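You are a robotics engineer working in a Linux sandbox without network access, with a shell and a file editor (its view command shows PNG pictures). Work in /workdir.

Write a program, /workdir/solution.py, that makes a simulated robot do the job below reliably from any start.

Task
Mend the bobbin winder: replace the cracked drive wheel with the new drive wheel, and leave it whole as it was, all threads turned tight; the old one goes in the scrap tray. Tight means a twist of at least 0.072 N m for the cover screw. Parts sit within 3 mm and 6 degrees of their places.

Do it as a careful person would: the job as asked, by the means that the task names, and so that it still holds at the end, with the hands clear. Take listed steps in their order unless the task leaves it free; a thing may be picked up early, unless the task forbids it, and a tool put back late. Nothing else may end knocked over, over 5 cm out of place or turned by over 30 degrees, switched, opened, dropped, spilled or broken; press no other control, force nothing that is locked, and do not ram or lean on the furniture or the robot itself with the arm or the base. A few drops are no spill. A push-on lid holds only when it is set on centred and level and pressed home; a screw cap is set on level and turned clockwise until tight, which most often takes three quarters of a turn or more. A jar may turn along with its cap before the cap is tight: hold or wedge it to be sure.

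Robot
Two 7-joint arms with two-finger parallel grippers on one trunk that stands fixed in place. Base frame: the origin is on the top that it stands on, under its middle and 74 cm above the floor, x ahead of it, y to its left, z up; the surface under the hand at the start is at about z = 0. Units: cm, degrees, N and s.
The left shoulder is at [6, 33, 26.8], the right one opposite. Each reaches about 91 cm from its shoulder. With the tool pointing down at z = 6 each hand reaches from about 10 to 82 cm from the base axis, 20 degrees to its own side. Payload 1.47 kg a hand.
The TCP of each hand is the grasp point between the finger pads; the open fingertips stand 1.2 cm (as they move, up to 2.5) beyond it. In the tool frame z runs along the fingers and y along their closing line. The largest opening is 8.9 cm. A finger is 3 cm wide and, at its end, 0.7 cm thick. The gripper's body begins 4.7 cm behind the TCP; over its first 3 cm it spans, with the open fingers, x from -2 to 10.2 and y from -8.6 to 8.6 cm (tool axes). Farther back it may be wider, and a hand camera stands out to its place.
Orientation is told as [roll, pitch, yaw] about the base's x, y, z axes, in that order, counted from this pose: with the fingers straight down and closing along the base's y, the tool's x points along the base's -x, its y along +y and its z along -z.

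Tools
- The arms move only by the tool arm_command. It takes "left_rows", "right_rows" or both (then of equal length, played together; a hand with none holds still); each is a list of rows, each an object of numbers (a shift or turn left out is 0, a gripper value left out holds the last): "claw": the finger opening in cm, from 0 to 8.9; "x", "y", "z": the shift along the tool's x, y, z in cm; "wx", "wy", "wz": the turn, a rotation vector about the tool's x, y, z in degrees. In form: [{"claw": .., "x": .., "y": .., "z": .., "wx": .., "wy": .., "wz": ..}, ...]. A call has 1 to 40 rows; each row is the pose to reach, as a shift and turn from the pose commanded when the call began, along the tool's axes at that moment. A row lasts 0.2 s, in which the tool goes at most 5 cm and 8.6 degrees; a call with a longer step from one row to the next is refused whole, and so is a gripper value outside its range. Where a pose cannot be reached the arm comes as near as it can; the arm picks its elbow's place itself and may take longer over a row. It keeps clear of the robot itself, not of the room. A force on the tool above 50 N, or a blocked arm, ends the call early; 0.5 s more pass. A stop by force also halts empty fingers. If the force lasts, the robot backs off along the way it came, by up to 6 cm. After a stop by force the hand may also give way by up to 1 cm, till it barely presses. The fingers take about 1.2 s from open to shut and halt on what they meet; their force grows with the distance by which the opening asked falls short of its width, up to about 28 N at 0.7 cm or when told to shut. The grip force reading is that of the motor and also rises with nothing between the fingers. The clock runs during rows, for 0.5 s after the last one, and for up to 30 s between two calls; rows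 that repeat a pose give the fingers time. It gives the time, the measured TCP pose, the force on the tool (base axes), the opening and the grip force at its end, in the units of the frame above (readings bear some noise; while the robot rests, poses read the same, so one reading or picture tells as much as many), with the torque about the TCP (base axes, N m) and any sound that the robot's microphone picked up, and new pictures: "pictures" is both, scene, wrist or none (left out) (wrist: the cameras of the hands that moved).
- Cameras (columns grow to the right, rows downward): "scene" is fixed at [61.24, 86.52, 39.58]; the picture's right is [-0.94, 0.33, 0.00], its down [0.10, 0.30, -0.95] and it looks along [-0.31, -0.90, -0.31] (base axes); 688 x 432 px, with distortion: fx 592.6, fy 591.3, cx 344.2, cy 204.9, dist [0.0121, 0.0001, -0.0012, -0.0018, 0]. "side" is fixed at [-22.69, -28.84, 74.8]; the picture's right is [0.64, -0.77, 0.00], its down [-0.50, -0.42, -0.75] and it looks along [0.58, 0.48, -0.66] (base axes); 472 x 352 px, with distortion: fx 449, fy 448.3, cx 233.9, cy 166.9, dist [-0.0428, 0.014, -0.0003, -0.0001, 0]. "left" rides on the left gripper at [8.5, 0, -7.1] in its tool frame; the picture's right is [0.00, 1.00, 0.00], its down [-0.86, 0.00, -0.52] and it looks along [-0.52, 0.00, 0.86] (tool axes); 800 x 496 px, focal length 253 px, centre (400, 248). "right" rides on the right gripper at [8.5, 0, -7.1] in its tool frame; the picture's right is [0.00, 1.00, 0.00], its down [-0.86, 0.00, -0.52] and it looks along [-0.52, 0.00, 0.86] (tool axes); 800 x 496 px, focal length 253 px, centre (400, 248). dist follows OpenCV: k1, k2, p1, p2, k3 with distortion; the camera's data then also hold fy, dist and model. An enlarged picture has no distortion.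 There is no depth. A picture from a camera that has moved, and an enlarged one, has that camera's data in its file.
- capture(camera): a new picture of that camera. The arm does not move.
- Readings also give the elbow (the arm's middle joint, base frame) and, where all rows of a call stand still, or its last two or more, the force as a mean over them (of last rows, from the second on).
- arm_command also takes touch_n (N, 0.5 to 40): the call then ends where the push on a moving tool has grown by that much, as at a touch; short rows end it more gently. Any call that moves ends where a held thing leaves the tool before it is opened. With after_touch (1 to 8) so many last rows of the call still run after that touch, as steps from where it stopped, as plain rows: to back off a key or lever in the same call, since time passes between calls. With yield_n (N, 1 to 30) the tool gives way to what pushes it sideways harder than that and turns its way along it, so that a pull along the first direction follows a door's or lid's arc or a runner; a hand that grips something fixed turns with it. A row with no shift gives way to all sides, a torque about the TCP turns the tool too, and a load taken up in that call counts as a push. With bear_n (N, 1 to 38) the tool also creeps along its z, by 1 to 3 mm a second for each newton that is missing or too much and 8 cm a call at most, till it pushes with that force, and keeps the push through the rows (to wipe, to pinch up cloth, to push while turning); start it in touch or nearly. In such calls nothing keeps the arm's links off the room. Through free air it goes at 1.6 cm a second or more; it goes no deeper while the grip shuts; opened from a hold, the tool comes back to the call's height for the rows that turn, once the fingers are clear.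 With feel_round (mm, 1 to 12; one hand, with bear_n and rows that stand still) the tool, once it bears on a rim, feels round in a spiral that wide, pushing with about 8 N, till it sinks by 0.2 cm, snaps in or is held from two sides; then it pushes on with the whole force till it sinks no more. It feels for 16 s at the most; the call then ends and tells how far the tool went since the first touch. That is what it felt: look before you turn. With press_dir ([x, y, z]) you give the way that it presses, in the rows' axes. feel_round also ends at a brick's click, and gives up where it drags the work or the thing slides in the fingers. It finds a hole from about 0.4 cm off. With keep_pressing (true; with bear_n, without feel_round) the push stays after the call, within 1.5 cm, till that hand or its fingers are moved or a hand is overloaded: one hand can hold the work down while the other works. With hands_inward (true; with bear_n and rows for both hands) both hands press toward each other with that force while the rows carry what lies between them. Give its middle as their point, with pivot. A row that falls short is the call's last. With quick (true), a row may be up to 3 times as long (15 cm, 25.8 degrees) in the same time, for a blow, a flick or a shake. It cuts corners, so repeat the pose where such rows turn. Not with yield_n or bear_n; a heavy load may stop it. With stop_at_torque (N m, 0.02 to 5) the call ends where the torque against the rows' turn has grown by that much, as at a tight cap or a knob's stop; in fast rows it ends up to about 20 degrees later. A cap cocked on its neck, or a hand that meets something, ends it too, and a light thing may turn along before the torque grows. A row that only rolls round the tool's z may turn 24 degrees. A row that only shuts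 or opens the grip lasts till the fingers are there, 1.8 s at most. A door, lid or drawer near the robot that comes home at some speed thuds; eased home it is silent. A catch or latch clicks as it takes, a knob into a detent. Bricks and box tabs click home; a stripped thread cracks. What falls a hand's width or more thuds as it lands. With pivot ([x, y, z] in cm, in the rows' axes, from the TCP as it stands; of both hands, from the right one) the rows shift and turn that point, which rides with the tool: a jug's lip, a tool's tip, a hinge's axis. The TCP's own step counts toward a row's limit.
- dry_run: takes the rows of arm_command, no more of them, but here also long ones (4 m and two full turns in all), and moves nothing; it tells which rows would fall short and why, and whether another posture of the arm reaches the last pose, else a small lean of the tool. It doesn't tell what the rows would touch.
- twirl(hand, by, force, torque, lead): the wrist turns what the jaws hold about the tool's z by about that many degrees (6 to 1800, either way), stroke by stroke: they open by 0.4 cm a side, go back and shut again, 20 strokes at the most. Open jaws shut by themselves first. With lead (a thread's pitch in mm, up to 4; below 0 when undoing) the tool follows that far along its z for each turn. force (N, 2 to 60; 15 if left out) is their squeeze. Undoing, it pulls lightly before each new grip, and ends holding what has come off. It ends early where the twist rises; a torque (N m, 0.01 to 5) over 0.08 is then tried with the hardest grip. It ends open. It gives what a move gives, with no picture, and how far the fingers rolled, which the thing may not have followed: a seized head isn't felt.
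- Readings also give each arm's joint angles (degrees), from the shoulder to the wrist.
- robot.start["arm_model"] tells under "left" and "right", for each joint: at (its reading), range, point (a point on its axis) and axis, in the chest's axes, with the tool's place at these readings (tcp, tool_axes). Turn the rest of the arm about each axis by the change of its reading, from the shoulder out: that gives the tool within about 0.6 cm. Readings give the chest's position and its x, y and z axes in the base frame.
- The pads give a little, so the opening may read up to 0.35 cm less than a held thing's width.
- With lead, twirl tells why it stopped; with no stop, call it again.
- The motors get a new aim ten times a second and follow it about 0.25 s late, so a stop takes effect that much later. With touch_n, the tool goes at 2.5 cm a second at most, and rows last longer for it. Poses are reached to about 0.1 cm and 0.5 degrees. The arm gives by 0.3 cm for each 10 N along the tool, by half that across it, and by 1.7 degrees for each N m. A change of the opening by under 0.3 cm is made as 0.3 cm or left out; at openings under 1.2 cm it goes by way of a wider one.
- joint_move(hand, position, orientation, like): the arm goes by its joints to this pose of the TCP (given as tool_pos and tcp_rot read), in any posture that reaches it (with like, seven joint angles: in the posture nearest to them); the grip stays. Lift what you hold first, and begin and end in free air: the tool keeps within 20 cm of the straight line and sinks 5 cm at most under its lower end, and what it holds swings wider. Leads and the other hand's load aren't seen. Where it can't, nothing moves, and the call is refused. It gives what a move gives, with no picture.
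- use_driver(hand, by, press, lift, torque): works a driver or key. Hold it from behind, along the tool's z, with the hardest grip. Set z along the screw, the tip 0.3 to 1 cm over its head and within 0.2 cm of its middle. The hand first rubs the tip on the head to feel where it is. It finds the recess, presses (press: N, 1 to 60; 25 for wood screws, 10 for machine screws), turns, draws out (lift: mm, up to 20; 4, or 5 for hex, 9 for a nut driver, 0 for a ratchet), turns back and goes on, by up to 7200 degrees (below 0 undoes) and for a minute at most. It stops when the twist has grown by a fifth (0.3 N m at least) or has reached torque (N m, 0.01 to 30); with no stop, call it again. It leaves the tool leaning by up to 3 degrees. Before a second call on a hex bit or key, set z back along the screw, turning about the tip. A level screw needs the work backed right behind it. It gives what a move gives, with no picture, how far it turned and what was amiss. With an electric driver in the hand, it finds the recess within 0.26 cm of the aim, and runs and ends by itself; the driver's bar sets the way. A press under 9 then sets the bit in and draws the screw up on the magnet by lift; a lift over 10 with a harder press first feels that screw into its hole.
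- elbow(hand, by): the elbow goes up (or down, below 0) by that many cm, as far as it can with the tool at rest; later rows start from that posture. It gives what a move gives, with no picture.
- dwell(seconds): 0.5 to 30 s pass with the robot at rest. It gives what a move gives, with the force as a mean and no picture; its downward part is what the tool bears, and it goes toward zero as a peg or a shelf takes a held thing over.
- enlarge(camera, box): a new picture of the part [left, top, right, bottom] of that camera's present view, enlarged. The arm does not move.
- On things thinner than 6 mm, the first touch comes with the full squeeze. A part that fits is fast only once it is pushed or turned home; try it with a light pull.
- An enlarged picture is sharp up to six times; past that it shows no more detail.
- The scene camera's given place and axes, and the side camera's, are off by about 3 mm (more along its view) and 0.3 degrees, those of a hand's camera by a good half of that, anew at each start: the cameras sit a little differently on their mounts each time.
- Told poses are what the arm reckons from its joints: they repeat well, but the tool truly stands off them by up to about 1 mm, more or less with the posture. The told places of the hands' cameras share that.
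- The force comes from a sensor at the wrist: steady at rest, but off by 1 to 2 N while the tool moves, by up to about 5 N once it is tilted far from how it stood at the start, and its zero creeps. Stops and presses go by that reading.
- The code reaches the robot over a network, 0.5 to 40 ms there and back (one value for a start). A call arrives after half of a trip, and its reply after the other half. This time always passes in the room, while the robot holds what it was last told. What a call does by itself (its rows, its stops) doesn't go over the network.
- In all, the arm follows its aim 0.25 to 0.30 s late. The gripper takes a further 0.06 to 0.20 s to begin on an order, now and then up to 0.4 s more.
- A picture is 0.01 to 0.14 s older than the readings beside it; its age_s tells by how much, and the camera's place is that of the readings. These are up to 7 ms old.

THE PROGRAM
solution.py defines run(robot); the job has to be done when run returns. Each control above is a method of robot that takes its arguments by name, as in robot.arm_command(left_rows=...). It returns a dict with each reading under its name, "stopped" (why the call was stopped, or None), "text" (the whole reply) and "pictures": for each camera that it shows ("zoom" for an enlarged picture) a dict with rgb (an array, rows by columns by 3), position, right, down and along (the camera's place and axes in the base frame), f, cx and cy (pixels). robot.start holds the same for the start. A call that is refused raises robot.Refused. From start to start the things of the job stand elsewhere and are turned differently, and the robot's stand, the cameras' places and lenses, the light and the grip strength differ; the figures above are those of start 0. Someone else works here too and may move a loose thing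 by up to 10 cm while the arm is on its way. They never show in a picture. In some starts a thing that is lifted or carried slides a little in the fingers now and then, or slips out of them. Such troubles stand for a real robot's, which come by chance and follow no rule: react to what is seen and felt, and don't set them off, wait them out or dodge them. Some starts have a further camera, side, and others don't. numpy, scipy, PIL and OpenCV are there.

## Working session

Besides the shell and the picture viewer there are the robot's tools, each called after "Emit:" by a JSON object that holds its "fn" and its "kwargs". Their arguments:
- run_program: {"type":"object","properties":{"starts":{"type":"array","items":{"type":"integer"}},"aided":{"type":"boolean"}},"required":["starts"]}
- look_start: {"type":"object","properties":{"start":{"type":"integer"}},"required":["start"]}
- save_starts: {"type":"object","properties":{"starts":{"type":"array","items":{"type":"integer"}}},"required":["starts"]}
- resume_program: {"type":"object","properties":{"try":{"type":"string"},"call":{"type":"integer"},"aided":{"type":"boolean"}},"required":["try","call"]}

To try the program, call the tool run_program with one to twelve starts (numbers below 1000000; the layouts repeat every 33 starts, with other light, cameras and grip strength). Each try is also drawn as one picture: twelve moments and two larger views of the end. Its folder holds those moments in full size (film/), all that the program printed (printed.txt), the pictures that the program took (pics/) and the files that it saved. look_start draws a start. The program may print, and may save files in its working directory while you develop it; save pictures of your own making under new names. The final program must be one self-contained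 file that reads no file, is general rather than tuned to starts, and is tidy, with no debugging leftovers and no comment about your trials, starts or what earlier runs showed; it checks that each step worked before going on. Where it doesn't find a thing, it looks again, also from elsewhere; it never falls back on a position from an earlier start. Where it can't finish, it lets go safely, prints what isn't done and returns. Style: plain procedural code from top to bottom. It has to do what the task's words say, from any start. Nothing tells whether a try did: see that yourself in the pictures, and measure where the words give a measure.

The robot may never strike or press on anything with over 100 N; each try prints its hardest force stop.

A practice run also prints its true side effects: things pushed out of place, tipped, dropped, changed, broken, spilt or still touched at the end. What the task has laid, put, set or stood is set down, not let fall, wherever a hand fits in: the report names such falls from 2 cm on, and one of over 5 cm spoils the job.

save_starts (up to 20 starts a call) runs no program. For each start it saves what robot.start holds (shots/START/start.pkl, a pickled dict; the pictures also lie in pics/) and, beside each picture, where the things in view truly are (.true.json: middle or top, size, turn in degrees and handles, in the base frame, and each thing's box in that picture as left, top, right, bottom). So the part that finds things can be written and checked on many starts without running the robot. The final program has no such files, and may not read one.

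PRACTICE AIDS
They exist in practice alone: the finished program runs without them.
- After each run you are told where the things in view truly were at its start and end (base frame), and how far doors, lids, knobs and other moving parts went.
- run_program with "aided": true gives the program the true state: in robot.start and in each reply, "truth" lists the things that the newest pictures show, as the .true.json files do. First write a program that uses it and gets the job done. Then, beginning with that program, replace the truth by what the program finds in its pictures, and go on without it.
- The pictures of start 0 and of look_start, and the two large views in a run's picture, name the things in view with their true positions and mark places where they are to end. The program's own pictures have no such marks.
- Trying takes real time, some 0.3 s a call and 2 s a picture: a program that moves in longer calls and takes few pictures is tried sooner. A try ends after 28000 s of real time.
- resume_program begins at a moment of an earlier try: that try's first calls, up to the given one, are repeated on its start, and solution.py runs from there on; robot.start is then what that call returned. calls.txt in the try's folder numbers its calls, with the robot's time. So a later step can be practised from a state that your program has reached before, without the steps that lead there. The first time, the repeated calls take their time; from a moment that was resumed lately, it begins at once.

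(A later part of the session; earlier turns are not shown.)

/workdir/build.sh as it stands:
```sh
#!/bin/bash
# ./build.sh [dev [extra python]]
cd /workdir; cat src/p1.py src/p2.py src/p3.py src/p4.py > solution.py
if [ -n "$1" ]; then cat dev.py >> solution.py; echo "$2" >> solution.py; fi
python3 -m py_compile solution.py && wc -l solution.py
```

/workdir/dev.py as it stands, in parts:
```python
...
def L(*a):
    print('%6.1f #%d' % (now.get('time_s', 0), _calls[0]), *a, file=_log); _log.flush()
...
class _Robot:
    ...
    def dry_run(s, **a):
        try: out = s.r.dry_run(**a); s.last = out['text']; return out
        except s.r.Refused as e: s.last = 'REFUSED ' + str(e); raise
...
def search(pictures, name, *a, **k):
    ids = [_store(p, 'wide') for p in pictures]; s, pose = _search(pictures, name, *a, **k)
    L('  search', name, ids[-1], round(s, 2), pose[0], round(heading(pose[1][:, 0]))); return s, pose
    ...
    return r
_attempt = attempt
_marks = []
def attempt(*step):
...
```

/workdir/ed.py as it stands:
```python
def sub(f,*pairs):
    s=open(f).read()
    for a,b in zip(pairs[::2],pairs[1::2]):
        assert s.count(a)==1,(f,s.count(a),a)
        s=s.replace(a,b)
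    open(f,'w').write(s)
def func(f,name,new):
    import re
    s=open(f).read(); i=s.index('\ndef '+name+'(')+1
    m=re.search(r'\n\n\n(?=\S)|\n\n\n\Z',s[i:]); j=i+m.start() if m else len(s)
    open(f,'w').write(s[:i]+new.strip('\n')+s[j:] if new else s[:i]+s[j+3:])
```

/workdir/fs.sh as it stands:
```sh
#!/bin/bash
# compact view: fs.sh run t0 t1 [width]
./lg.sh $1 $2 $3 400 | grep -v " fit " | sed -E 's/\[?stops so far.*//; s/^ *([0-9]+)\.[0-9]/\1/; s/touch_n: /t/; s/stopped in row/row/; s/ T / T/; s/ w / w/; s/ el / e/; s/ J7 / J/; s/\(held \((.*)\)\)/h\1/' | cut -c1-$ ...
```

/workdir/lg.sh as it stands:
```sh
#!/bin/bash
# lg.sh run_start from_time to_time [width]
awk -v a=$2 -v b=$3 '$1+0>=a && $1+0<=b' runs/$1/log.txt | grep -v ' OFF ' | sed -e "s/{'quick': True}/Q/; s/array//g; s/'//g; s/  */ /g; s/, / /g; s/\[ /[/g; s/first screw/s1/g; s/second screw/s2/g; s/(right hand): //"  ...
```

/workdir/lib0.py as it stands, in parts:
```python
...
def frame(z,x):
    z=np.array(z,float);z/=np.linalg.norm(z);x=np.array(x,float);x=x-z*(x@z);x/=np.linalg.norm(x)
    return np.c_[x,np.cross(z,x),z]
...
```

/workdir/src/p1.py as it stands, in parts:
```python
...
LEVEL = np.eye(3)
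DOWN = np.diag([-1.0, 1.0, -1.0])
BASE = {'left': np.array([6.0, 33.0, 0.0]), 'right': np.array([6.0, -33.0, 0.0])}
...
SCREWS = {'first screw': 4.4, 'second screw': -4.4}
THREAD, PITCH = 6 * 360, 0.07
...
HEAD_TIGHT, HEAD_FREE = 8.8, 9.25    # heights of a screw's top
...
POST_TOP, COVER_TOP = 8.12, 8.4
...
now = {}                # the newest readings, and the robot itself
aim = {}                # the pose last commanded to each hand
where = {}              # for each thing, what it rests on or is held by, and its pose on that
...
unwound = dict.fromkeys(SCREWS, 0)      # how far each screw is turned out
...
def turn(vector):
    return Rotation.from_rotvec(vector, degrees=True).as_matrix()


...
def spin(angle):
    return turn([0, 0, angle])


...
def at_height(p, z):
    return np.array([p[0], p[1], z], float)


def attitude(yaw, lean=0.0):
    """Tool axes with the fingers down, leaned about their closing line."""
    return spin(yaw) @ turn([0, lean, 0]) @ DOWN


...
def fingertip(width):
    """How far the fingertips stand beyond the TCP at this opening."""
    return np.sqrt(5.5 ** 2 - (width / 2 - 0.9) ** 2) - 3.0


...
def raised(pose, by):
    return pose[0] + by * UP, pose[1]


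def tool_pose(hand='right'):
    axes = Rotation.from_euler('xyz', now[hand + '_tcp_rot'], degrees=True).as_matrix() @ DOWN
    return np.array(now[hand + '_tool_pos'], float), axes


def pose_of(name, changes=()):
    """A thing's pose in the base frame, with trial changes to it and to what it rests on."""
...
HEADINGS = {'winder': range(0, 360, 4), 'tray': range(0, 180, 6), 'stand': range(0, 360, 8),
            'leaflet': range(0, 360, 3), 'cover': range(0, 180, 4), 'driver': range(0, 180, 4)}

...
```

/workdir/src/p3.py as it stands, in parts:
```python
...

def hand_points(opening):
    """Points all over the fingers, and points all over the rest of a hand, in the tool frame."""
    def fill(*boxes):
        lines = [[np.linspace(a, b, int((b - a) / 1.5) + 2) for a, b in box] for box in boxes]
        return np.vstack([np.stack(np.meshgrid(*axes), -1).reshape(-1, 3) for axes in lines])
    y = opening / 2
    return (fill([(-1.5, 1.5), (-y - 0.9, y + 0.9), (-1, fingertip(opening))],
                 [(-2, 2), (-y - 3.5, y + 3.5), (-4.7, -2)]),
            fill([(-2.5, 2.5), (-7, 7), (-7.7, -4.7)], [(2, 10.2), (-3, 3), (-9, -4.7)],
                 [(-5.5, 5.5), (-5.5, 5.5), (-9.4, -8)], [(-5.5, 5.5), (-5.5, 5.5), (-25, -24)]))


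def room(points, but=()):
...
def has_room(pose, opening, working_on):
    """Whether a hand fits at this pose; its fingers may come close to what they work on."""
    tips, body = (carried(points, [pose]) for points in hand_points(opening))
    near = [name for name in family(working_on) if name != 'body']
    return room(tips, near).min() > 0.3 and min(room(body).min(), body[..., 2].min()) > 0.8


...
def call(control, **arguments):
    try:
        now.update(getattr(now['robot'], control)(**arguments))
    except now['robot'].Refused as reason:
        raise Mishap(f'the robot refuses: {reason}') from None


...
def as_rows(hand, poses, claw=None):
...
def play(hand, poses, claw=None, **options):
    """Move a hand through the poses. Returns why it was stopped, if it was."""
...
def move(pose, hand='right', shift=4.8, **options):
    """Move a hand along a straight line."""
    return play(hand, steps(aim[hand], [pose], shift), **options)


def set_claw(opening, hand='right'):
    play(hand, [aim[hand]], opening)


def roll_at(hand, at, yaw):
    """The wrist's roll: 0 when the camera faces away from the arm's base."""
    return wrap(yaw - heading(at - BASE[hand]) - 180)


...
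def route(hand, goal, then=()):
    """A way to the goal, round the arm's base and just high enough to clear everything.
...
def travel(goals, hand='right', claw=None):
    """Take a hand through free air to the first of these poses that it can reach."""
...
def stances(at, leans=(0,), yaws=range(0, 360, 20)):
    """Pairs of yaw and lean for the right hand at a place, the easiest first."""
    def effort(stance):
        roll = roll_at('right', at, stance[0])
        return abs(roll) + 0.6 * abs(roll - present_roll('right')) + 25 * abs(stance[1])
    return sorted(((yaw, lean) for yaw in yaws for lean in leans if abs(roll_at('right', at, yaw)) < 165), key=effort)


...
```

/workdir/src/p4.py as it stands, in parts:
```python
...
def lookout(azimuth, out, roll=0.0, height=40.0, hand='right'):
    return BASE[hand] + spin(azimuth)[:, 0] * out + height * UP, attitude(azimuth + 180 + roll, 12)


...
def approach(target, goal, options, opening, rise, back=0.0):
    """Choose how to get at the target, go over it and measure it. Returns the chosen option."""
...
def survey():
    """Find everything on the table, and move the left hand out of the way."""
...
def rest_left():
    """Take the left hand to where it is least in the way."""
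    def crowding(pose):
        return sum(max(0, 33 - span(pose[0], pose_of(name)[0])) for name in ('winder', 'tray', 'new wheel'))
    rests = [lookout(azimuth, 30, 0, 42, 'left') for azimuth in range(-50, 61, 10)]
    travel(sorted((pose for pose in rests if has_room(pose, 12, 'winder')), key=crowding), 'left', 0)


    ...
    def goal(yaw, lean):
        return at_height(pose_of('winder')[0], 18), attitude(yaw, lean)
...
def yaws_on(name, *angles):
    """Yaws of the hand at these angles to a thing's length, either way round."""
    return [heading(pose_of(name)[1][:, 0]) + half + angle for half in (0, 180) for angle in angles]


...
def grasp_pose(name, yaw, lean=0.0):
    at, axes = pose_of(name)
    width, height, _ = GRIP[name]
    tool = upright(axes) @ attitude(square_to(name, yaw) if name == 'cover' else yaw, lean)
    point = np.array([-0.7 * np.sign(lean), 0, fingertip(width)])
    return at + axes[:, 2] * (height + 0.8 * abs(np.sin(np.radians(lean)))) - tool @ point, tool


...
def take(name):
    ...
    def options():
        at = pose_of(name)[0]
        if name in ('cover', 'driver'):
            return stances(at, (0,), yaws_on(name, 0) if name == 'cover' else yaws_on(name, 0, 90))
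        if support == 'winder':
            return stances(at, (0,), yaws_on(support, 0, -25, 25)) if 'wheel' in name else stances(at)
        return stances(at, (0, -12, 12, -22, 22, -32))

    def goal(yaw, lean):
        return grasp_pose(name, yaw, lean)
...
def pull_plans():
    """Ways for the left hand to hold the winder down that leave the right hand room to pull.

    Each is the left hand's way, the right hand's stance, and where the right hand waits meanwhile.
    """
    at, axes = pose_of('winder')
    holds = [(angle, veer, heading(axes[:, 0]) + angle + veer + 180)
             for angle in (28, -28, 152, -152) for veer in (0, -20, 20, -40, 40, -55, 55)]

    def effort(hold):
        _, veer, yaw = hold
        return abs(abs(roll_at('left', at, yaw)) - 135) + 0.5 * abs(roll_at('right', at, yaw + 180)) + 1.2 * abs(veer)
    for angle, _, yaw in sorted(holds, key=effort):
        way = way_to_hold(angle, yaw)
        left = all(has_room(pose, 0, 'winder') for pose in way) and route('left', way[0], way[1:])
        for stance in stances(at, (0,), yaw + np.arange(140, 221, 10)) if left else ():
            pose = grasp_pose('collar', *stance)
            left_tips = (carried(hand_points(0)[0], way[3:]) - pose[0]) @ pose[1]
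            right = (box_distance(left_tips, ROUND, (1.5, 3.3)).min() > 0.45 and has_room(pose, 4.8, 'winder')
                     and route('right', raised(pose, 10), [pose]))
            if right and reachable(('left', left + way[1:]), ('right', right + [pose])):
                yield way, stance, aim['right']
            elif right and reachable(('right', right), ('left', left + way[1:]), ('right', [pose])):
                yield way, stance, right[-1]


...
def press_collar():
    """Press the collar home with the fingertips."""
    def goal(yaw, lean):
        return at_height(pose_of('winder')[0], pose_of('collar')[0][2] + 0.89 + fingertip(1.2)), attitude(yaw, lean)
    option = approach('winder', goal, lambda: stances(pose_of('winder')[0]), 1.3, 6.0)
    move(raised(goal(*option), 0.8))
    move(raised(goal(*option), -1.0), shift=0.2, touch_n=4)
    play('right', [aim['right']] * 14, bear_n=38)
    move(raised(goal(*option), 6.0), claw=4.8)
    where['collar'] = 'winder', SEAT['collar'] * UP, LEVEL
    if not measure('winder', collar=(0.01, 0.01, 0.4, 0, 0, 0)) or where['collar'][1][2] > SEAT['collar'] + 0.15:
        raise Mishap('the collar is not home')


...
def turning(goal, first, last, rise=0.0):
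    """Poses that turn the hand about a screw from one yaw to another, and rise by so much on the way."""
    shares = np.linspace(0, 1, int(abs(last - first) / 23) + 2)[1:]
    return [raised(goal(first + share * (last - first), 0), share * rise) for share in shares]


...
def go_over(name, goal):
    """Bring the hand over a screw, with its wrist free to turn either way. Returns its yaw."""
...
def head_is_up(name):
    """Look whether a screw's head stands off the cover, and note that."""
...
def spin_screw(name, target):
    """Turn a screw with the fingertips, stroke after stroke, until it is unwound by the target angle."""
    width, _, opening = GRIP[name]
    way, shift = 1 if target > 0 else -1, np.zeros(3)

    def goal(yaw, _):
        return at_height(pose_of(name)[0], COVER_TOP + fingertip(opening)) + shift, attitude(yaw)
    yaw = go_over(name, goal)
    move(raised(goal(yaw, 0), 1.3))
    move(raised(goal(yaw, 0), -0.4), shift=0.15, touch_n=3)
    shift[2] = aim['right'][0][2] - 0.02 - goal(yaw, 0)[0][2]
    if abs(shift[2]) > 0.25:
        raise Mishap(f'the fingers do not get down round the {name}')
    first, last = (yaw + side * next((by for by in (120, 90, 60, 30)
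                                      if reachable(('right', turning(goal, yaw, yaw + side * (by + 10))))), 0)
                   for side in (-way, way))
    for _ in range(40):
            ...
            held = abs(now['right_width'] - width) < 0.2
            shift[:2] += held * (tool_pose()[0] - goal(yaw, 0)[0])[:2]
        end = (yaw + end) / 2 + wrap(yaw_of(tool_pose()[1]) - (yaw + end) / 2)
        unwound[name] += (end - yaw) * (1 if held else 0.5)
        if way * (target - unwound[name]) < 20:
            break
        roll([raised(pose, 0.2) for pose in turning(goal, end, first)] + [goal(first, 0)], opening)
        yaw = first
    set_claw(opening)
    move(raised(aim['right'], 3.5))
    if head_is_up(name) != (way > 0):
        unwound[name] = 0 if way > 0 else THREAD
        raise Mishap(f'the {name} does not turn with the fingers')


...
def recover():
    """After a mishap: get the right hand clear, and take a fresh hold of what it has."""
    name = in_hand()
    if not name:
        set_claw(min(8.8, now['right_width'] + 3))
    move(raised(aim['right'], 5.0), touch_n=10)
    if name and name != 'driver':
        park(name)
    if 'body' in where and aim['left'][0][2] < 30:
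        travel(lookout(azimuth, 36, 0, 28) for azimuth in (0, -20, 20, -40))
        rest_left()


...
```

```bash
cd /workdir && grep "#272" runs/044_start23/log.txt | cut -c1-400 | head -2; grep -A1 "^ *272" runs/044_start23/calls.txt | cut -c1-500 | head -3; grep "#275" runs/044_start23/log.txt | cut -c1-600;  echo ---; ./fs.sh 044_start16 686 696 170 | head; echo ---; ./fs.sh 044_start16 346 440 130 | grep -vE "r 1 Q|r 13 Q" | head -36
```

```text
 345.0 #272     r 3  [29.8, -19.6, 9.36] [-0.1, 0.4, 165.1] F [4.9, -3.1, 0.1] T -0.05 w 5.8 el 55 J7 36 ('held', array([ 29.86, -19.65,   6.27])) stopped in row 3 (right hand): the force on the tool passed its limit at 50 N (the readings are from after the stop); the commanded pose is now the me ['stops so far: 1, the hardest at 50 N']
272 345.0 s arm_command
273 345.0 s enlarge
 345.0 #275    truth [('in winder', [32.1, -20.3, 5.5], -14.0, 0), ('ive wheel', [29.2, -19.6, 6.9], 119.0, 0), ('eel cover', [29.2, -19.4, 7.8], -15.0, 3), ('bobbin', [30.6, -4.6, 0.6], 5.0, 0), ('ver screw', [24.9, -18.4, 9.0], 50.0, 3), ('ver screw', [33.5, -20.6, 8.8], 56.0, 19), ('in collar', [37.6, -9.6, 0.5], 98.0, 0), ('ive wheel', [15.1, -3.7, 1.5], 35.0, 0), ('crap tray', [15.1, -3.6, 1.1], -82.0, 0), ('leaflet', [50.1, 0.1, 13.3], -50.0, 0), ('rewdriver', [51.9, -35.7, 7.8], -46.0, 1)]
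---
686 #501 r 1 [20.25 -15.99 15.95] [0.0 0.4 -132.2] F [0.0 1.6 0.1] T-0.02 w4.8 e49 J-5 
686 #502 STEP None press_collar ()
687 #505 r 1 Q [20.38 -15.94 17.96] [0.1 -0.1 -140.2] F [-0.2 1.0 0.1] T-0.02 w1.28 e49 J2 
687 #506 measured winder True [20.4 -15.96 -0. ] -92.5 [8.83 8.83] [(in winder [20.1 -19.0 5.5] -93.0 0) (ive wheel [20.2 -16.0 6.9] 107.0 0) (eel cover [20.3 -15.9 6.9] 
689 #507 r 2 [20.45 -15.98 12.84] [0.1 -0.2 -140.1] F [-0.1 1.2 0.3] T-0.01 w1.28 e50 J2 
690 #508 r 10 {t4} [20.47 -15.99 12.01] [0.0 -0.1 -140.2] F [0.3 1.2 0.3] T-0.01 w1.28 e51 J2 row 6 TOUCH 
692 #509 r 14 {bear_n: 38} [20.53 -15.86 11.9] [-0.1 -0.5 -140.0] F [-1.3 0.5 2.1] T-0.01 w0.84 e51 J1 row 6 the force on the tool passed its limit at 59 N (the readings 
693 #510 r 2 [20.36 -15.97 17.94] [-0.2 0.1 -139.9] F [0.3 1.1 -0.1] T-0.03 w4.76 e49 J1 
693 #511 measured winder True [20.41 -15.94 0.01] -92.5 [8.83 8.85] [(in winder [20.1 -19.0 5.5] -93.0 0) (ive wheel [20.2 -16.0 6.9] 107.0 0) (eel cover [20.3 -15.9 6.9]
693 #511 STEP bobbin seat ()
---
346 #277 r 3 [20.11 -15.83 9.18] [0.0 0.0 -91.9] F [-0.3 1.3 -0.8] T-0.01 w5.8 e52 J-37 h[20.19 -15.81 6.09] 
346 #280 POSTS [-0.01 -0.01 0.33] [-0.03 -0.01 0.34] [-0.03 -0.09] [-0.04 -0.01] [1.77 1.86] [0 0]
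349 #281 r 12 [20.09 -15.86 8.78] [0.0 0.0 -91.9] F [-0.1 1.1 -0.5] T-0.01 w5.8 e53 J-37 h[20.17 -15.84 5.69] 
351 #282 r 6 {t7} [20.18 -15.78 8.62] [0.0 0.0 -91.9] F [0.3 0.8 0.0] T-0.01 w5.8 e53 J-37 h[20.26 -15.76 5.53] row 6 TOUCH 
352 #283 r 1 [20.07 -15.78 8.59] [0.0 0.0 -91.9] F [0.1 0.7 -0.2] T-0.02 w8.04 e53 J-37 
353 #284 r 2 [20.11 -15.82 15.01] [0.1 0.1 -91.9] F [0.4 0.8 0.1] T-0.02 w8.04 e50 J-37 
353 #285 STEP None run_in (s1,)
356 #288 r 8 Q [20.0 -20.24 14.4] [-0.2 -0.2 -140.2] F [-0.1 0.6 0.1] T-0.02 w2.0 e45 J-2 
356 #289 elbow [-12.9 -46.49 45.5]
356 #290 measured winder True [20.29 -15.85 -0.01] -91.8 [9.35 9.29] [(in winder [20.0 -18.9 5.5] -92.0 0) (ive wheel [20.1 -15.9 
358 #291 elbow [-12.91 -46.4 45.5]
358 #292 r 1 [20.14 -20.29 12.19] [-0.2 -0.2 -140.1] F [-0.1 0.7 -0.2] T-0.02 w2.0 e46 J-3 
361 #293 r 12 {t3} [20.19 -20.19 10.91] [-0.1 -0.2 -140.1] F [-0.3 0.4 0.6] T-0.02 w2.0 e47 J-3 row 12 TOUCH 
364 #297 r 6 Q [19.98 -20.58 10.88] [0.5 0.3 100.2] F [-4.7 -11.9 7.0] T0.03 w0.88 e44 J98 
372 #300 r 11 Q [19.97 -20.3 10.87] [0.1 -0.4 100.1] F [-4.0 10.2 0.0] T0.06 w0.88 e44 J99 
380 #303 r 11 Q [19.98 -20.45 10.88] [0.1 0.4 100.0] F [1.3 -6.2 2.4] T0.03 w0.88 e44 J100 
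388 #306 r 11 Q [19.97 -20.36 10.87] [0.0 0.0 99.9] F [-0.8 3.3 0.0] T0.04 w0.88 e44 J100 
396 #309 r 11 Q [20.0 -20.42 10.88] [0.2 0.2 99.8] F [-0.8 -2.9 1.7] T0.04 w0.88 e44 J100 
404 #312 r 11 Q [19.99 -20.39 10.88] [0.0 -0.1 99.9] F [-1.3 0.4 0.4] T0.03 w0.88 e44 J100 
412 #315 r 11 Q [19.99 -20.43 10.89] [0.0 0.1 99.8] F [-0.8 -3.1 2.1] T-0.01 w0.88 e44 J101 
420 #318 r 11 Q [19.98 -20.39 10.88] [-0.1 0.0 100.0] F [1.1 0.5 -0.1] T-0.03 w0.88 e44 J101 
427 #321 r 11 Q [19.98 -20.42 10.9] [0.2 0.2 99.7] F [-0.1 -3.2 2.2] T0.02 w0.88 e44 J101 
435 #324 r 8 Q [19.98 -20.42 10.86] [0.0 -0.1 160.4] F [-0.4 1.0 -0.2] T-0.01 w0.88 e46 J50 
436 #325 r 1 [19.98 -20.41 10.87] [0.0 -0.1 160.4] F [0.2 0.8 0.3] T-0.02 w1.96 e46 J50 
437 #326 r 1 [19.97 -20.47 14.33] [-0.2 0.0 160.4] F [0.2 0.7 0.0] T-0.02 w1.96 e44 J50 
437 #327 measured winder True [20.31 -16.17 -0.01] -91.5 [9.02 9.39] [(in winder [20.0 -19.0 5.5] -92.0 0) (ive wheel [20.1 -16.0 
437 #328 HEAD s1 [0.04 -0.02 0.06] 1.68 [(ver screw [20.3 -11.6 8.5] 29.0 0) (ver screw [20.0 -20.4 8.0] -10.0 0)]
437 #328 MISHAP <run_path>.Mishap: the s1 does not turn with the fingers
437 #330 truth [(in winder [20.0 -19.0 5.5] -92.0 0) (ive wheel [20.1 -16.0 6.9] 107.0 0) (eel cover [20.2 -16.0 7.0] -92.0 0) (bo
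438 #331 r 1 [19.96 -20.48 14.38] [0.0 -0.1 160.4] F [-0.2 0.6 0.0] T-0.02 w4.96 e45 J50 
```

```bash
cd /workdir && grep -h "HEAD" runs/04[34]_*/log.txt | sed -E 's/.*HEAD (f|s)[a-z]* screw //; s/\(.ver screw., //g' | cut -c1-75 | awk '{printf "%s | ", $0; if (NR%2==0) print ""}' | head -22; ls runs/044_start16 | grep screw | tail -5;  ls runs/044_start22 | grep screw | tail -4
```

```text
[0.  0.  0.3] 1.55 [[16.9, -24.9, 8.0], 11.0, 0), [25.5, -23.3, 8.5], 81.0, | [-0.04  0.    0.22] 1.44 [[16.8, -24.9, 8.5], 88.0, 0), [25.5, -23.3, 8.5], | 
[ 0.02 -0.04 -0.22] 2.03 [[16.9, -25.0, 8.5], 137.0, 0), [25.6, -23.3, 8.0] | [ 0.02 -0.04 -0.14] 1.85 [[16.9, -25.0, 8.0], 134.0, 0), [25.5, -23.3, 8.0] | 
[-0.02  0.02  0.26] 1.69 [[20.3, -11.5, 8.0], -92.0, 0), [19.9, -20.3, 8.5] | [-0.04  0.02  0.22] 1.51 [[20.2, -11.5, 8.5], -2.0, 0), [19.9, -20.3, 8.5], | 
[-0.04 -0.04 -0.22] 1.88 [[20.3, -11.6, 8.5], 20.0, 0), [20.0, -20.4, 8.0], | [ 0.   -0.02  0.3 ] 1.67 [[29.3, -16.8, 8.0], -105.0, 0), [26.9, -25.3, 8.5 | 
[-0.02  0.    0.3 ] 1.65 [[29.2, -16.8, 8.5], 29.0, 0), [26.9, -25.3, 8.5], | [0.   0.   0.26] 1.53 [[19.2, -26.0, 8.0], 7.0, 0), [27.9, -24.8, 8.5], 74. | 
[0.   0.04 0.3 ] 1.53 [[19.2, -26.0, 8.5], 70.0, 0), [27.9, -24.9, 8.5], 75 | [ 0.04  0.02 -0.26] 2.01 [[19.2, -26.2, 8.5], 54.0, 0), [27.9, -24.9, 8.0], | 
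[ 0.    0.02 -0.22] 1.83 [[19.2, -26.2, 8.0], 52.0, 0), [27.9, -24.9, 8.0], | [-0.02 -0.04  0.18] 1.66 [[20.3, -11.5, 8.0], -92.0, 0), [19.9, -20.3, 8.5] | 
[-0.02  0.02  0.26] 1.45 [[20.3, -11.5, 8.5], 15.0, 0), [19.9, -20.3, 8.5], | [ 0.04 -0.02  0.06] 1.68 [[20.3, -11.6, 8.5], 29.0, 0), [20.0, -20.4, 8.0], | 
[ 0.04 -0.04 -0.14] 1.78 [[20.3, -11.6, 8.5], 29.0, 0), [20.0, -20.4, 8.0], | [ 0.04  0.02 -0.18] 1.78 [[20.4, -11.6, 8.0], -16.0, 0), [20.0, -20.4, 8.0] | 
[-0.02 -0.02  0.3 ] 1.71 [[29.3, -16.8, 8.0], -105.0, 0), [27.0, -25.3, 8.5 | [-0.04  0.    0.14] 1.44 [[29.3, -16.8, 8.5], -9.0, 0), [26.9, -25.2, 8.5], | 
[ 0.04 -0.04 -0.06] 1.75 [[29.2, -16.8, 8.5], -10.0, 0), [26.9, -25.3, 8.0] | [-0.02  0.04 -0.3 ] 1.88 [[29.2, -16.8, 8.0], -49.0, 0), [26.9, -25.3, 8.0] | 
[ 0.04 -0.04  0.14] 1.44 [[13.0, 14.2, 8.0], -83.0, 0), [14.1, 5.4, 8.5], 3 | [ 0.   -0.02  0.22] 1.5 [[13.2, 14.0, 8.5], 35.0, 0)] | 
[-0.04 -0.04  0.26] 1.56 [[29.8, -16.9, 8.0], -128.0, 0), [24.4, -23.9, 8.5 | [0.04 0.04 0.06] 1.46 [[29.8, -16.9, 8.5], -8.0, 0), [24.4, -23.9, 8.5], -5 | 
[-0.04  0.    0.26] 1.52 [[16.7, -10.9, 8.0], -63.0, 0), [20.7, -18.7, 8.5] | [-0.04 -0.02  0.18] 1.47 [[16.7, -10.9, 8.5], 56.0, 0), [20.7, -18.7, 8.5], | 
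[0.02 0.   0.02] 1.69 [[16.7, -10.9, 8.5], 72.0, 0), [20.7, -18.7, 8.0], 7. | [ 0.   -0.04 -0.22] 1.82 [[16.7, -10.9, 8.5], 72.0, 0), [20.6, -18.8, 8.0], | 
[ 0.    0.04 -0.22] 1.74 [[16.7, -10.9, 8.0], 26.0, 0), [20.6, -18.8, 8.0], | [-0.04  0.    0.3 ] 1.65 [[25.3, -18.5, 8.0], -15.0, 0), [33.8, -20.8, 8.5] | 
[0.02 0.04 0.18] 1.56 [[25.3, -18.6, 8.5], 88.0, 0), [33.8, -20.7, 8.5], 94 | [ 0.04 -0.02 -0.18] 2.0 [[33.5, -20.6, 8.0], 167.0, 0), [24.9, -18.5, 8.5], | 
[ 0.02 -0.02 -0.14] 1.83 [[33.5, -20.6, 8.0], 176.0, 0), [24.9, -18.5, 8.0] | [-0.04 -0.04  0.26] 1.66 [[28.3, 0.2, 8.0], -44.0, 0), [34.5, -6.0, 8.5], 6 | 
[-0.02  0.    0.22] 1.23 [[28.2, 0.2, 8.5], 59.0, 0), [34.5, -6.0, 8.5], 63 | [ 0.   -0.04 -0.3 ] 1.99 [[28.3, 0.2, 8.5], 64.0, 0), [34.6, -6.0, 8.0], 55 | 
[ 0.    0.   -0.18] 1.86 [[28.3, 0.2, 8.0], 25.0, 0), [34.6, -6.0, 8.0], 59 | 050_first_screw.pkl
051_second_screw.pkl
055_first_screw.pkl
058_first_screw.pkl
061_second_screw.pkl
050_second_screw.pkl
054_first_screw.pkl
057_first_screw.pkl
060_second_screw.pkl
```

```bash
cd /workdir && cp -r src src_044
python3 - <<'E'
from ed import *
sub('src/p1.py',"'leaflet': range(0, 360, 3)","'leaflet': range(-180, 0, 3)")
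E
cat > exp9.py <<'E'
import re
def exp():
    survey()
    R = now['robot']
    def dry(poses):
        t = ' '.join(R.dry_run(right_rows=as_rows('right', poses))['text'].split())
        m = re.search(r'row (\d+): ([^;]*)', t)
        return (int(m[1]), m[2], t) if m else (None, '', t)
    if pose_of('winder')[0][1] > -5:
        approach('winder', lambda y, l: (at_height(pose_of('winder')[0], 18), attitude(y, l)), lambda: stances(pose_of('winder')[0]), 8.0, 0)
        travel([lookout(20, 36, 0, 28)])
        for az, out, z in ((60, 30, 42), (60, 44, 42), (30, 44, 42), (30, 30, 42), (0, 30, 42), (0, 44, 42), (-20, 30, 42), (90, 30, 42), (120, 30, 42)):
            pose = lookout(az, out, 0, z, 'left')
            if not has_room(pose, 12, 'winder'): print(az, out, 'no room'); continue
            if az > 60: continue
            try: travel([pose], 'left')
            except Mishap as m: print(az, out, m); continue
            res = []
            for yaw in yaws_on('cover', 0):
                g = grasp_pose('cover', yaw)
                res.append((round(roll_at('right', g[0], yaw)), bool(route('right', raised(g, 8), [g]))))
                if not res[-1][1]: res.append(' '.join(R.last.split())[:330 if az == 60 and out == 30 else 110])
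            print(az, out, now['left_elbow'], res)
    else:
        travel([lookout(0, 30, 0, 30)], claw=3.4)
        for tilt in (0, 12, -12):
            for lean in (0, 12, 22, -12, -22):
                line = []
                for roll in range(-160, 161, 40):
                    ax = lambda ro: spin(180 + ro) @ turn([tilt, lean, 0]) @ DOWN
                    pre = [(BASE['right'] + [30, 0, 20], ax(roll * k / 3)) for k in (1, 2, 3)] + [(BASE['right'] + [24, 0, 3.6], ax(roll))]
                    rs = np.arange(17, 5, -0.5)
                    row, why, t = dry(pre + [(BASE['right'] + [r, 0, 3.6], ax(roll)) for r in rs])
                    line.append('  ok ' if row is None else ' pre ' if row <= 4 else '%4.1f%s' % (rs[row - 5] + 0.5, 'b' if 'body' in why else 'x'))
                print('tilt %3d lean %3d' % (tilt, lean), *line)
        print(t[:100], t[-200:])
STEPS = [('exp', None, exp)]
TRIES = 1
E
./build.sh dev "$(cat exp9.py)"
```

```text
1567 solution.py
```

Emit:
{"fn": "run_program", "kwargs": {"starts": [20,21,30]}}

```text
start 20: the program ran to its end; ended at 34 s after 46 calls; force stops 0; side effects: none; picture: runs/045_start20/film.png
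truly, at the start (base frame, cm): bobbin winder middle [14.0, 6.9, 5.5], turned -82.0 degrees; new drive wheel middle [18.9, -16.9, 1.1], turned 166.0 degrees; wheel cover middle [13.6, 9.9, 6.9], turned -82.0 degrees; bobbin middle [13.6, 9.9, 10.0], turned -82.0 degrees; cover screw middle [13.0, 14.2, 8.0], turned -82.0 degrees; bobbin collar middle [13.6, 9.9, 9.0], turned -82.0 degrees; scrap top [29.3, 24.6, 0.4], turned -82.0 degrees; leaflet middle [55.3, -1.8, 13.3], turned -74.0 degrees; cross screwdriver middle [38.2, -24.0, 7.8], turned -85.0 degrees; scrap tray middle [29.3, 24.6, 1.1], turned -82.0 degrees
truly, at the end (base frame, cm): bobbin winder middle [14.0, 6.9, 5.5], turned -82.0 degrees; new drive wheel middle [18.9, -16.9, 1.1], turned 166.0 degrees; wheel cover middle [13.6, 9.9, 6.9], turned -82.0 degrees; bobbin middle [13.6, 9.9, 10.0], turned -82.0 degrees; cover screw middle [13.0, 14.2, 8.0], turned -82.0 degrees; cover screw middle [14.1, 5.5, 8.0], turned -82.0 degrees; bobbin collar middle [13.6, 9.9, 9.0], turned -82.0 degrees; scrap top [29.3, 24.6, 0.4], turned -82.0 degrees; cross screwdriver middle [38.2, -24.0, 7.8], turned -85.0 degrees; leaflet middle [55.3, -1.8, 13.3], turned -74.0 degrees; scrap tray middle [29.3, 24.6, 1.1], turned -82.0 degrees
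60 30 [-10.08, 26.71, 51.0] [(18, True), (-162, True)]
60 44 [0.49, 33.71, 55.99] [(18, True), (-162, True)]
30 44 [2.3, 34.0, 56.32] [(18, True), (-162, True)]
30 30 [-10.02, 31.2, 51.91] [(18, True), (-162, True)]
0 30 [-9.5, 34.1, 52.19] [(18, True), (-162, True)]
0 44 [3.19, 33.4, 56.42] [(18, True), (-162, True)]
-20 30 [-9.19, 35.99, 52.29] [(18, True), (-162, True)]
The bobbin winder is mended.
t 34.0 cpu 6

start 21: the program ran to its end; ended at 20 s after 149 calls; force stops 0; side effects: none; picture: runs/045_start21/film.png
truly, at the start (base frame, cm): bobbin winder middle [25.3, -22.8, 5.5], turned -128.0 degrees; new drive wheel middle [13.9, -39.6, 1.1], turned 129.0 degrees; wheel cover middle [27.1, -20.4, 6.9], turned -128.0 degrees; bobbin middle [27.1, -20.4, 10.0], turned -128.0 degrees; cover screw middle [29.8, -16.9, 8.0], turned -128.0 degrees; bobbin collar middle [27.1, -20.4, 9.0], turned -128.0 degrees; scrap top [20.7, 0.0, 0.4], turned -59.0 degrees; leaflet middle [50.2, -20.4, 13.3], turned -99.0 degrees; cross screwdriver middle [24.1, -46.7, 7.8], turned -91.0 degrees; scrap tray middle [20.7, 0.0, 1.1], turned -59.0 degrees
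truly, at the end (base frame, cm): bobbin winder middle [25.3, -22.8, 5.5], turned -128.0 degrees; new drive wheel middle [13.9, -39.6, 1.1], turned 129.0 degrees; wheel cover middle [27.1, -20.4, 6.9], turned -128.0 degrees; bobbin middle [27.1, -20.4, 10.0], turned -128.0 degrees; cover screw middle [29.8, -16.9, 8.0], turned -128.0 degrees; cover screw middle [24.4, -23.9, 8.0], turned -128.0 degrees; bobbin collar middle [27.1, -20.4, 9.0], turned -128.0 degrees; scrap top [20.7, 0.0, 0.4], turned -59.0 degrees; cross screwdriver middle [24.1, -46.7, 7.8], turned -91.0 degrees; leaflet middle [50.2, -20.4, 13.3], turned -99.0 degrees
tilt   0 lean   0 17.5b 17.5b 17.5x 17.0x 17.0x 17.0x 17.0x 17.0x 17.0x
tilt   0 lean  12 16.0b 15.0b 17.5x 17.5x 17.5x 17.5x 17.5x 14.5b 15.5b
tilt   0 lean  22 14.5b 12.0x 17.0b 17.5b  pre  17.5x 17.0b 12.0b 14.0b
tilt   0 lean -12  pre  17.5b 16.5b 13.5b 12.5b 13.0b 15.5x 17.5b 17.5b
tilt   0 lean -22  pre  17.5x 14.5b 11.5b 10.0b 11.5b 14.5b 17.5x  pre 
tilt  12 lean   0 16.5x 13.0b 14.0b 14.0b 16.5x 17.5x 17.5b 17.5b 17.5x
tilt  12 lean  12 14.5b 12.0b 14.0b 17.0b 17.5b 17.5x 17.5x 17.5x 16.5b
tilt  12 lean  22 12.5b 12.0b 14.5b 17.5b  pre   pre  17.5x 14.0b 15.0b
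tilt  12 lean -12 17.5b 14.5b 13.5b 11.5b 11.5b 15.5b 17.5b 17.5x 17.5x
tilt  12 lean -22  pre  14.5b 13.0b 11.5b 10.5b 11.0b 17.5x  pre   pre 
tilt -12 lean   0 17.5b 17.5b 17.5x 17.5x 17.0b 13.5x 14.0b 13.0b 15.5b
tilt -12 lean  12 17.5b 17.5b 17.5x 17.5x 17.5b 17.0b 14.0b 12.0b 13.5b
tilt -12 lean  22 17.5b 16.0x 17.5b  pre   pre  17.5b 14.5b 12.0b 12.5b
tilt -12 lean -12  pre  17.5x 17.5b 15.5b 11.5b 11.5b 13.5b 14.0b 17.5b
tilt -12 lean -22  pre   pre  17.5x 11.0b 10.0b 11.5b 13.0b 14.5b 17.5x
right hand would fall short: row 5, 6, 7, 8, 9, 10, 11, 12, 13, 14, 15, 16, 17, 18, 19, 20, 21, 22,  12, 13, 14, 15, 16, 17, 18, 19, 20, 21, 22, 23, 24, 25, 26, 27, 28 (row 5: joint 4 at its end (1 is at the shoulder); short by 5.8 cm and 0.0 degrees; no clear posture reaches the last pose from here)
The bobbin winder is mended.
t 20.0 cpu 6

start 30: the program ran to its end; ended at 36 s after 46 calls; force stops 0; side effects: none; picture: runs/045_start30/film.png
truly, at the start (base frame, cm): bobbin winder middle [18.7, -0.3, 5.5], turned -48.0 degrees; new drive wheel middle [2.3, -14.5, 1.1], turned -156.0 degrees; wheel cover middle [16.7, 1.9, 6.9], turned -48.0 degrees; bobbin middle [16.7, 1.9, 10.0], turned -48.0 degrees; bobbin collar middle [16.7, 1.9, 9.0], turned -48.0 degrees; scrap top [26.2, 25.3, 0.4], turned -79.0 degrees; cross screwdriver middle [31.4, -19.7, 7.8], turned -85.0 degrees; leaflet middle [49.9, 12.7, 13.3], turned -100.0 degrees; scrap tray middle [26.2, 25.3, 1.1], turned -79.0 degrees
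truly, at the end (base frame, cm): bobbin winder middle [18.7, -0.3, 5.5], turned -48.0 degrees; new drive wheel middle [2.3, -14.5, 1.1], turned -156.0 degrees; wheel cover middle [16.7, 1.9, 6.9], turned -48.0 degrees; bobbin middle [16.7, 1.9, 10.0], turned -48.0 degrees; cover screw middle [13.7, 5.2, 8.0], turned -48.0 degrees; cover screw middle [19.6, -1.4, 8.0], turned -48.0 degrees; bobbin collar middle [16.7, 1.9, 9.0], turned -48.0 degrees; scrap top [26.2, 25.3, 0.4], turned -79.0 degrees; cross screwdriver middle [31.4, -19.7, 7.8], turned -85.0 degrees; leaflet middle [49.9, 12.7, 13.3], turned -100.0 degrees; scrap tray middle [26.2, 25.3, 1.1], turned -79.0 degrees
60 30 [-14.9, 36.11, 47.69] [(60, True), (-120, True)]
60 44 [-5.5, 40.51, 53.2] [(60, True), (-120, True)]
30 44 [0.21, 41.0, 54.88] [(60, True), (-120, True)]
30 30 [-11.38, 42.0, 49.21] [(60, True), (-120, True)]
0 30 [-7.21, 44.81, 50.71] [(60, True), (-120, True)]
0 44 [3.8, 38.9, 55.91] [(60, True), (-120, True)]
-20 30 [-4.39, 46.01, 51.51] [(60, True), (-120, True)]
The bobbin winder is mended.
t 35.7 cpu 6
```

```bash
cd /workdir
python3 - <<'E'
from ed import *
func('src/p3.py','hand_points','''
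def hand_points(opening):
    """Points all over the fingers, and points all over the rest of a hand, in the tool frame."""
    def fill(*boxes):
        lines = [[np.linspace(a, b, int((b - a) / 1.5) + 2) for a, b in box] for box in boxes]
        return np.vstack([np.stack(np.meshgrid(*axes), -1).reshape(-1, 3) for axes in lines])
    y = opening / 2
    tips = fill([(-1.5, 1.5), (-y - 0.9, y + 0.9), (-1, fingertip(opening))], [(-2, 2), (-y - 3.5, y + 3.5), (-4.7, -2)])
    palm_and_camera = fill([(-2.5, 2.5), (-7, 7), (-7.7, -4.7)], [(2, 11.4), (-2.6, 2.6), (-10.2, -5.8)])
    wrist = [spin(angle) @ [5.5, 0, z] for angle in range(0, 360, 20) for z in (-8, -11, -14, -17, -21, -25)]
    return tips, np.vstack([palm_and_camera, wrist])
''')
sub('src/p4.py',"(0, -12, 12, -22, 22, -32))","(0, -12, 12, -22, 22, -32, -40))",
"""    rests = [lookout(azimuth, 30, 0, 42, 'left') for azimuth in range(-50, 61, 10)]""",
"""    rests = [lookout(azimuth, out, 0, 42, 'left') for out in (44, 37, 30) for azimuth in range(-50, 61, 10)]""",
"""    play('right', [aim['right']] * 14, bear_n=38)
""","""    move(raised(aim['right'], -1.9), shift=0.05, touch_n=39)
""",
"""    set_claw(opening)
    move(raised(aim['right'], 3.5))
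    if head_is_up(name) != (way > 0):
        unwound[name] = 0 if way > 0 else THREAD
""","""    roll([raised(goal(end, 0), 1.5)] + [raised(pose, 1.5) for pose in turning(goal, end, middle)], opening)
    top = COVER_TOP + feel_head() - goal(yaw, 0)[0][2] + fingertip(opening)
    is_up = top > (HEAD_TIGHT + HEAD_FREE) / 2
    where[name] = 'winder', np.array([SCREWS[name], 0, HEAD_FREE if is_up else HEAD_TIGHT]), LEVEL
    if is_up != (way > 0):
        unwound[name] = 0 if way > 0 else THREAD
""",
"""    yaw = go_over(name, goal)
    move(raised(goal(yaw, 0), 1.3))""","""    yaw = middle = go_over(name, goal)
    move(raised(goal(yaw, 0), 1.3))""",
"""    move(raised(aim['right'], 5.0), touch_n=10)
    if name and name != 'driver':""","""    move(raised(aim['right'], np.clip(25 - aim['right'][0][2], 0, 5)), touch_n=10)
    call('elbow', hand='right', by=30)
    if name and name != 'driver':""")
func('src/p4.py','head_is_up','''
def feel_head():
    """Touch the screw under the hand with shut fingers, and draw back. Returns the fingertips' height on it."""
    set_claw(0)
    move(raised(aim['right'], -1.7), shift=0.1, touch_n=3)
    height = tool_pose()[0][2] - fingertip(0)
    move(raised(aim['right'], 3.0))
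    return height
''')
sub('dev.py',"_attempt = attempt\n","""_fh = feel_head
def feel_head():
    h = _fh(); L('  HEAD', round(h, 2)); return h
_attempt = attempt
""")
E
./build.sh dev "TRIES=3"
```

```text
1534 solution.py
```

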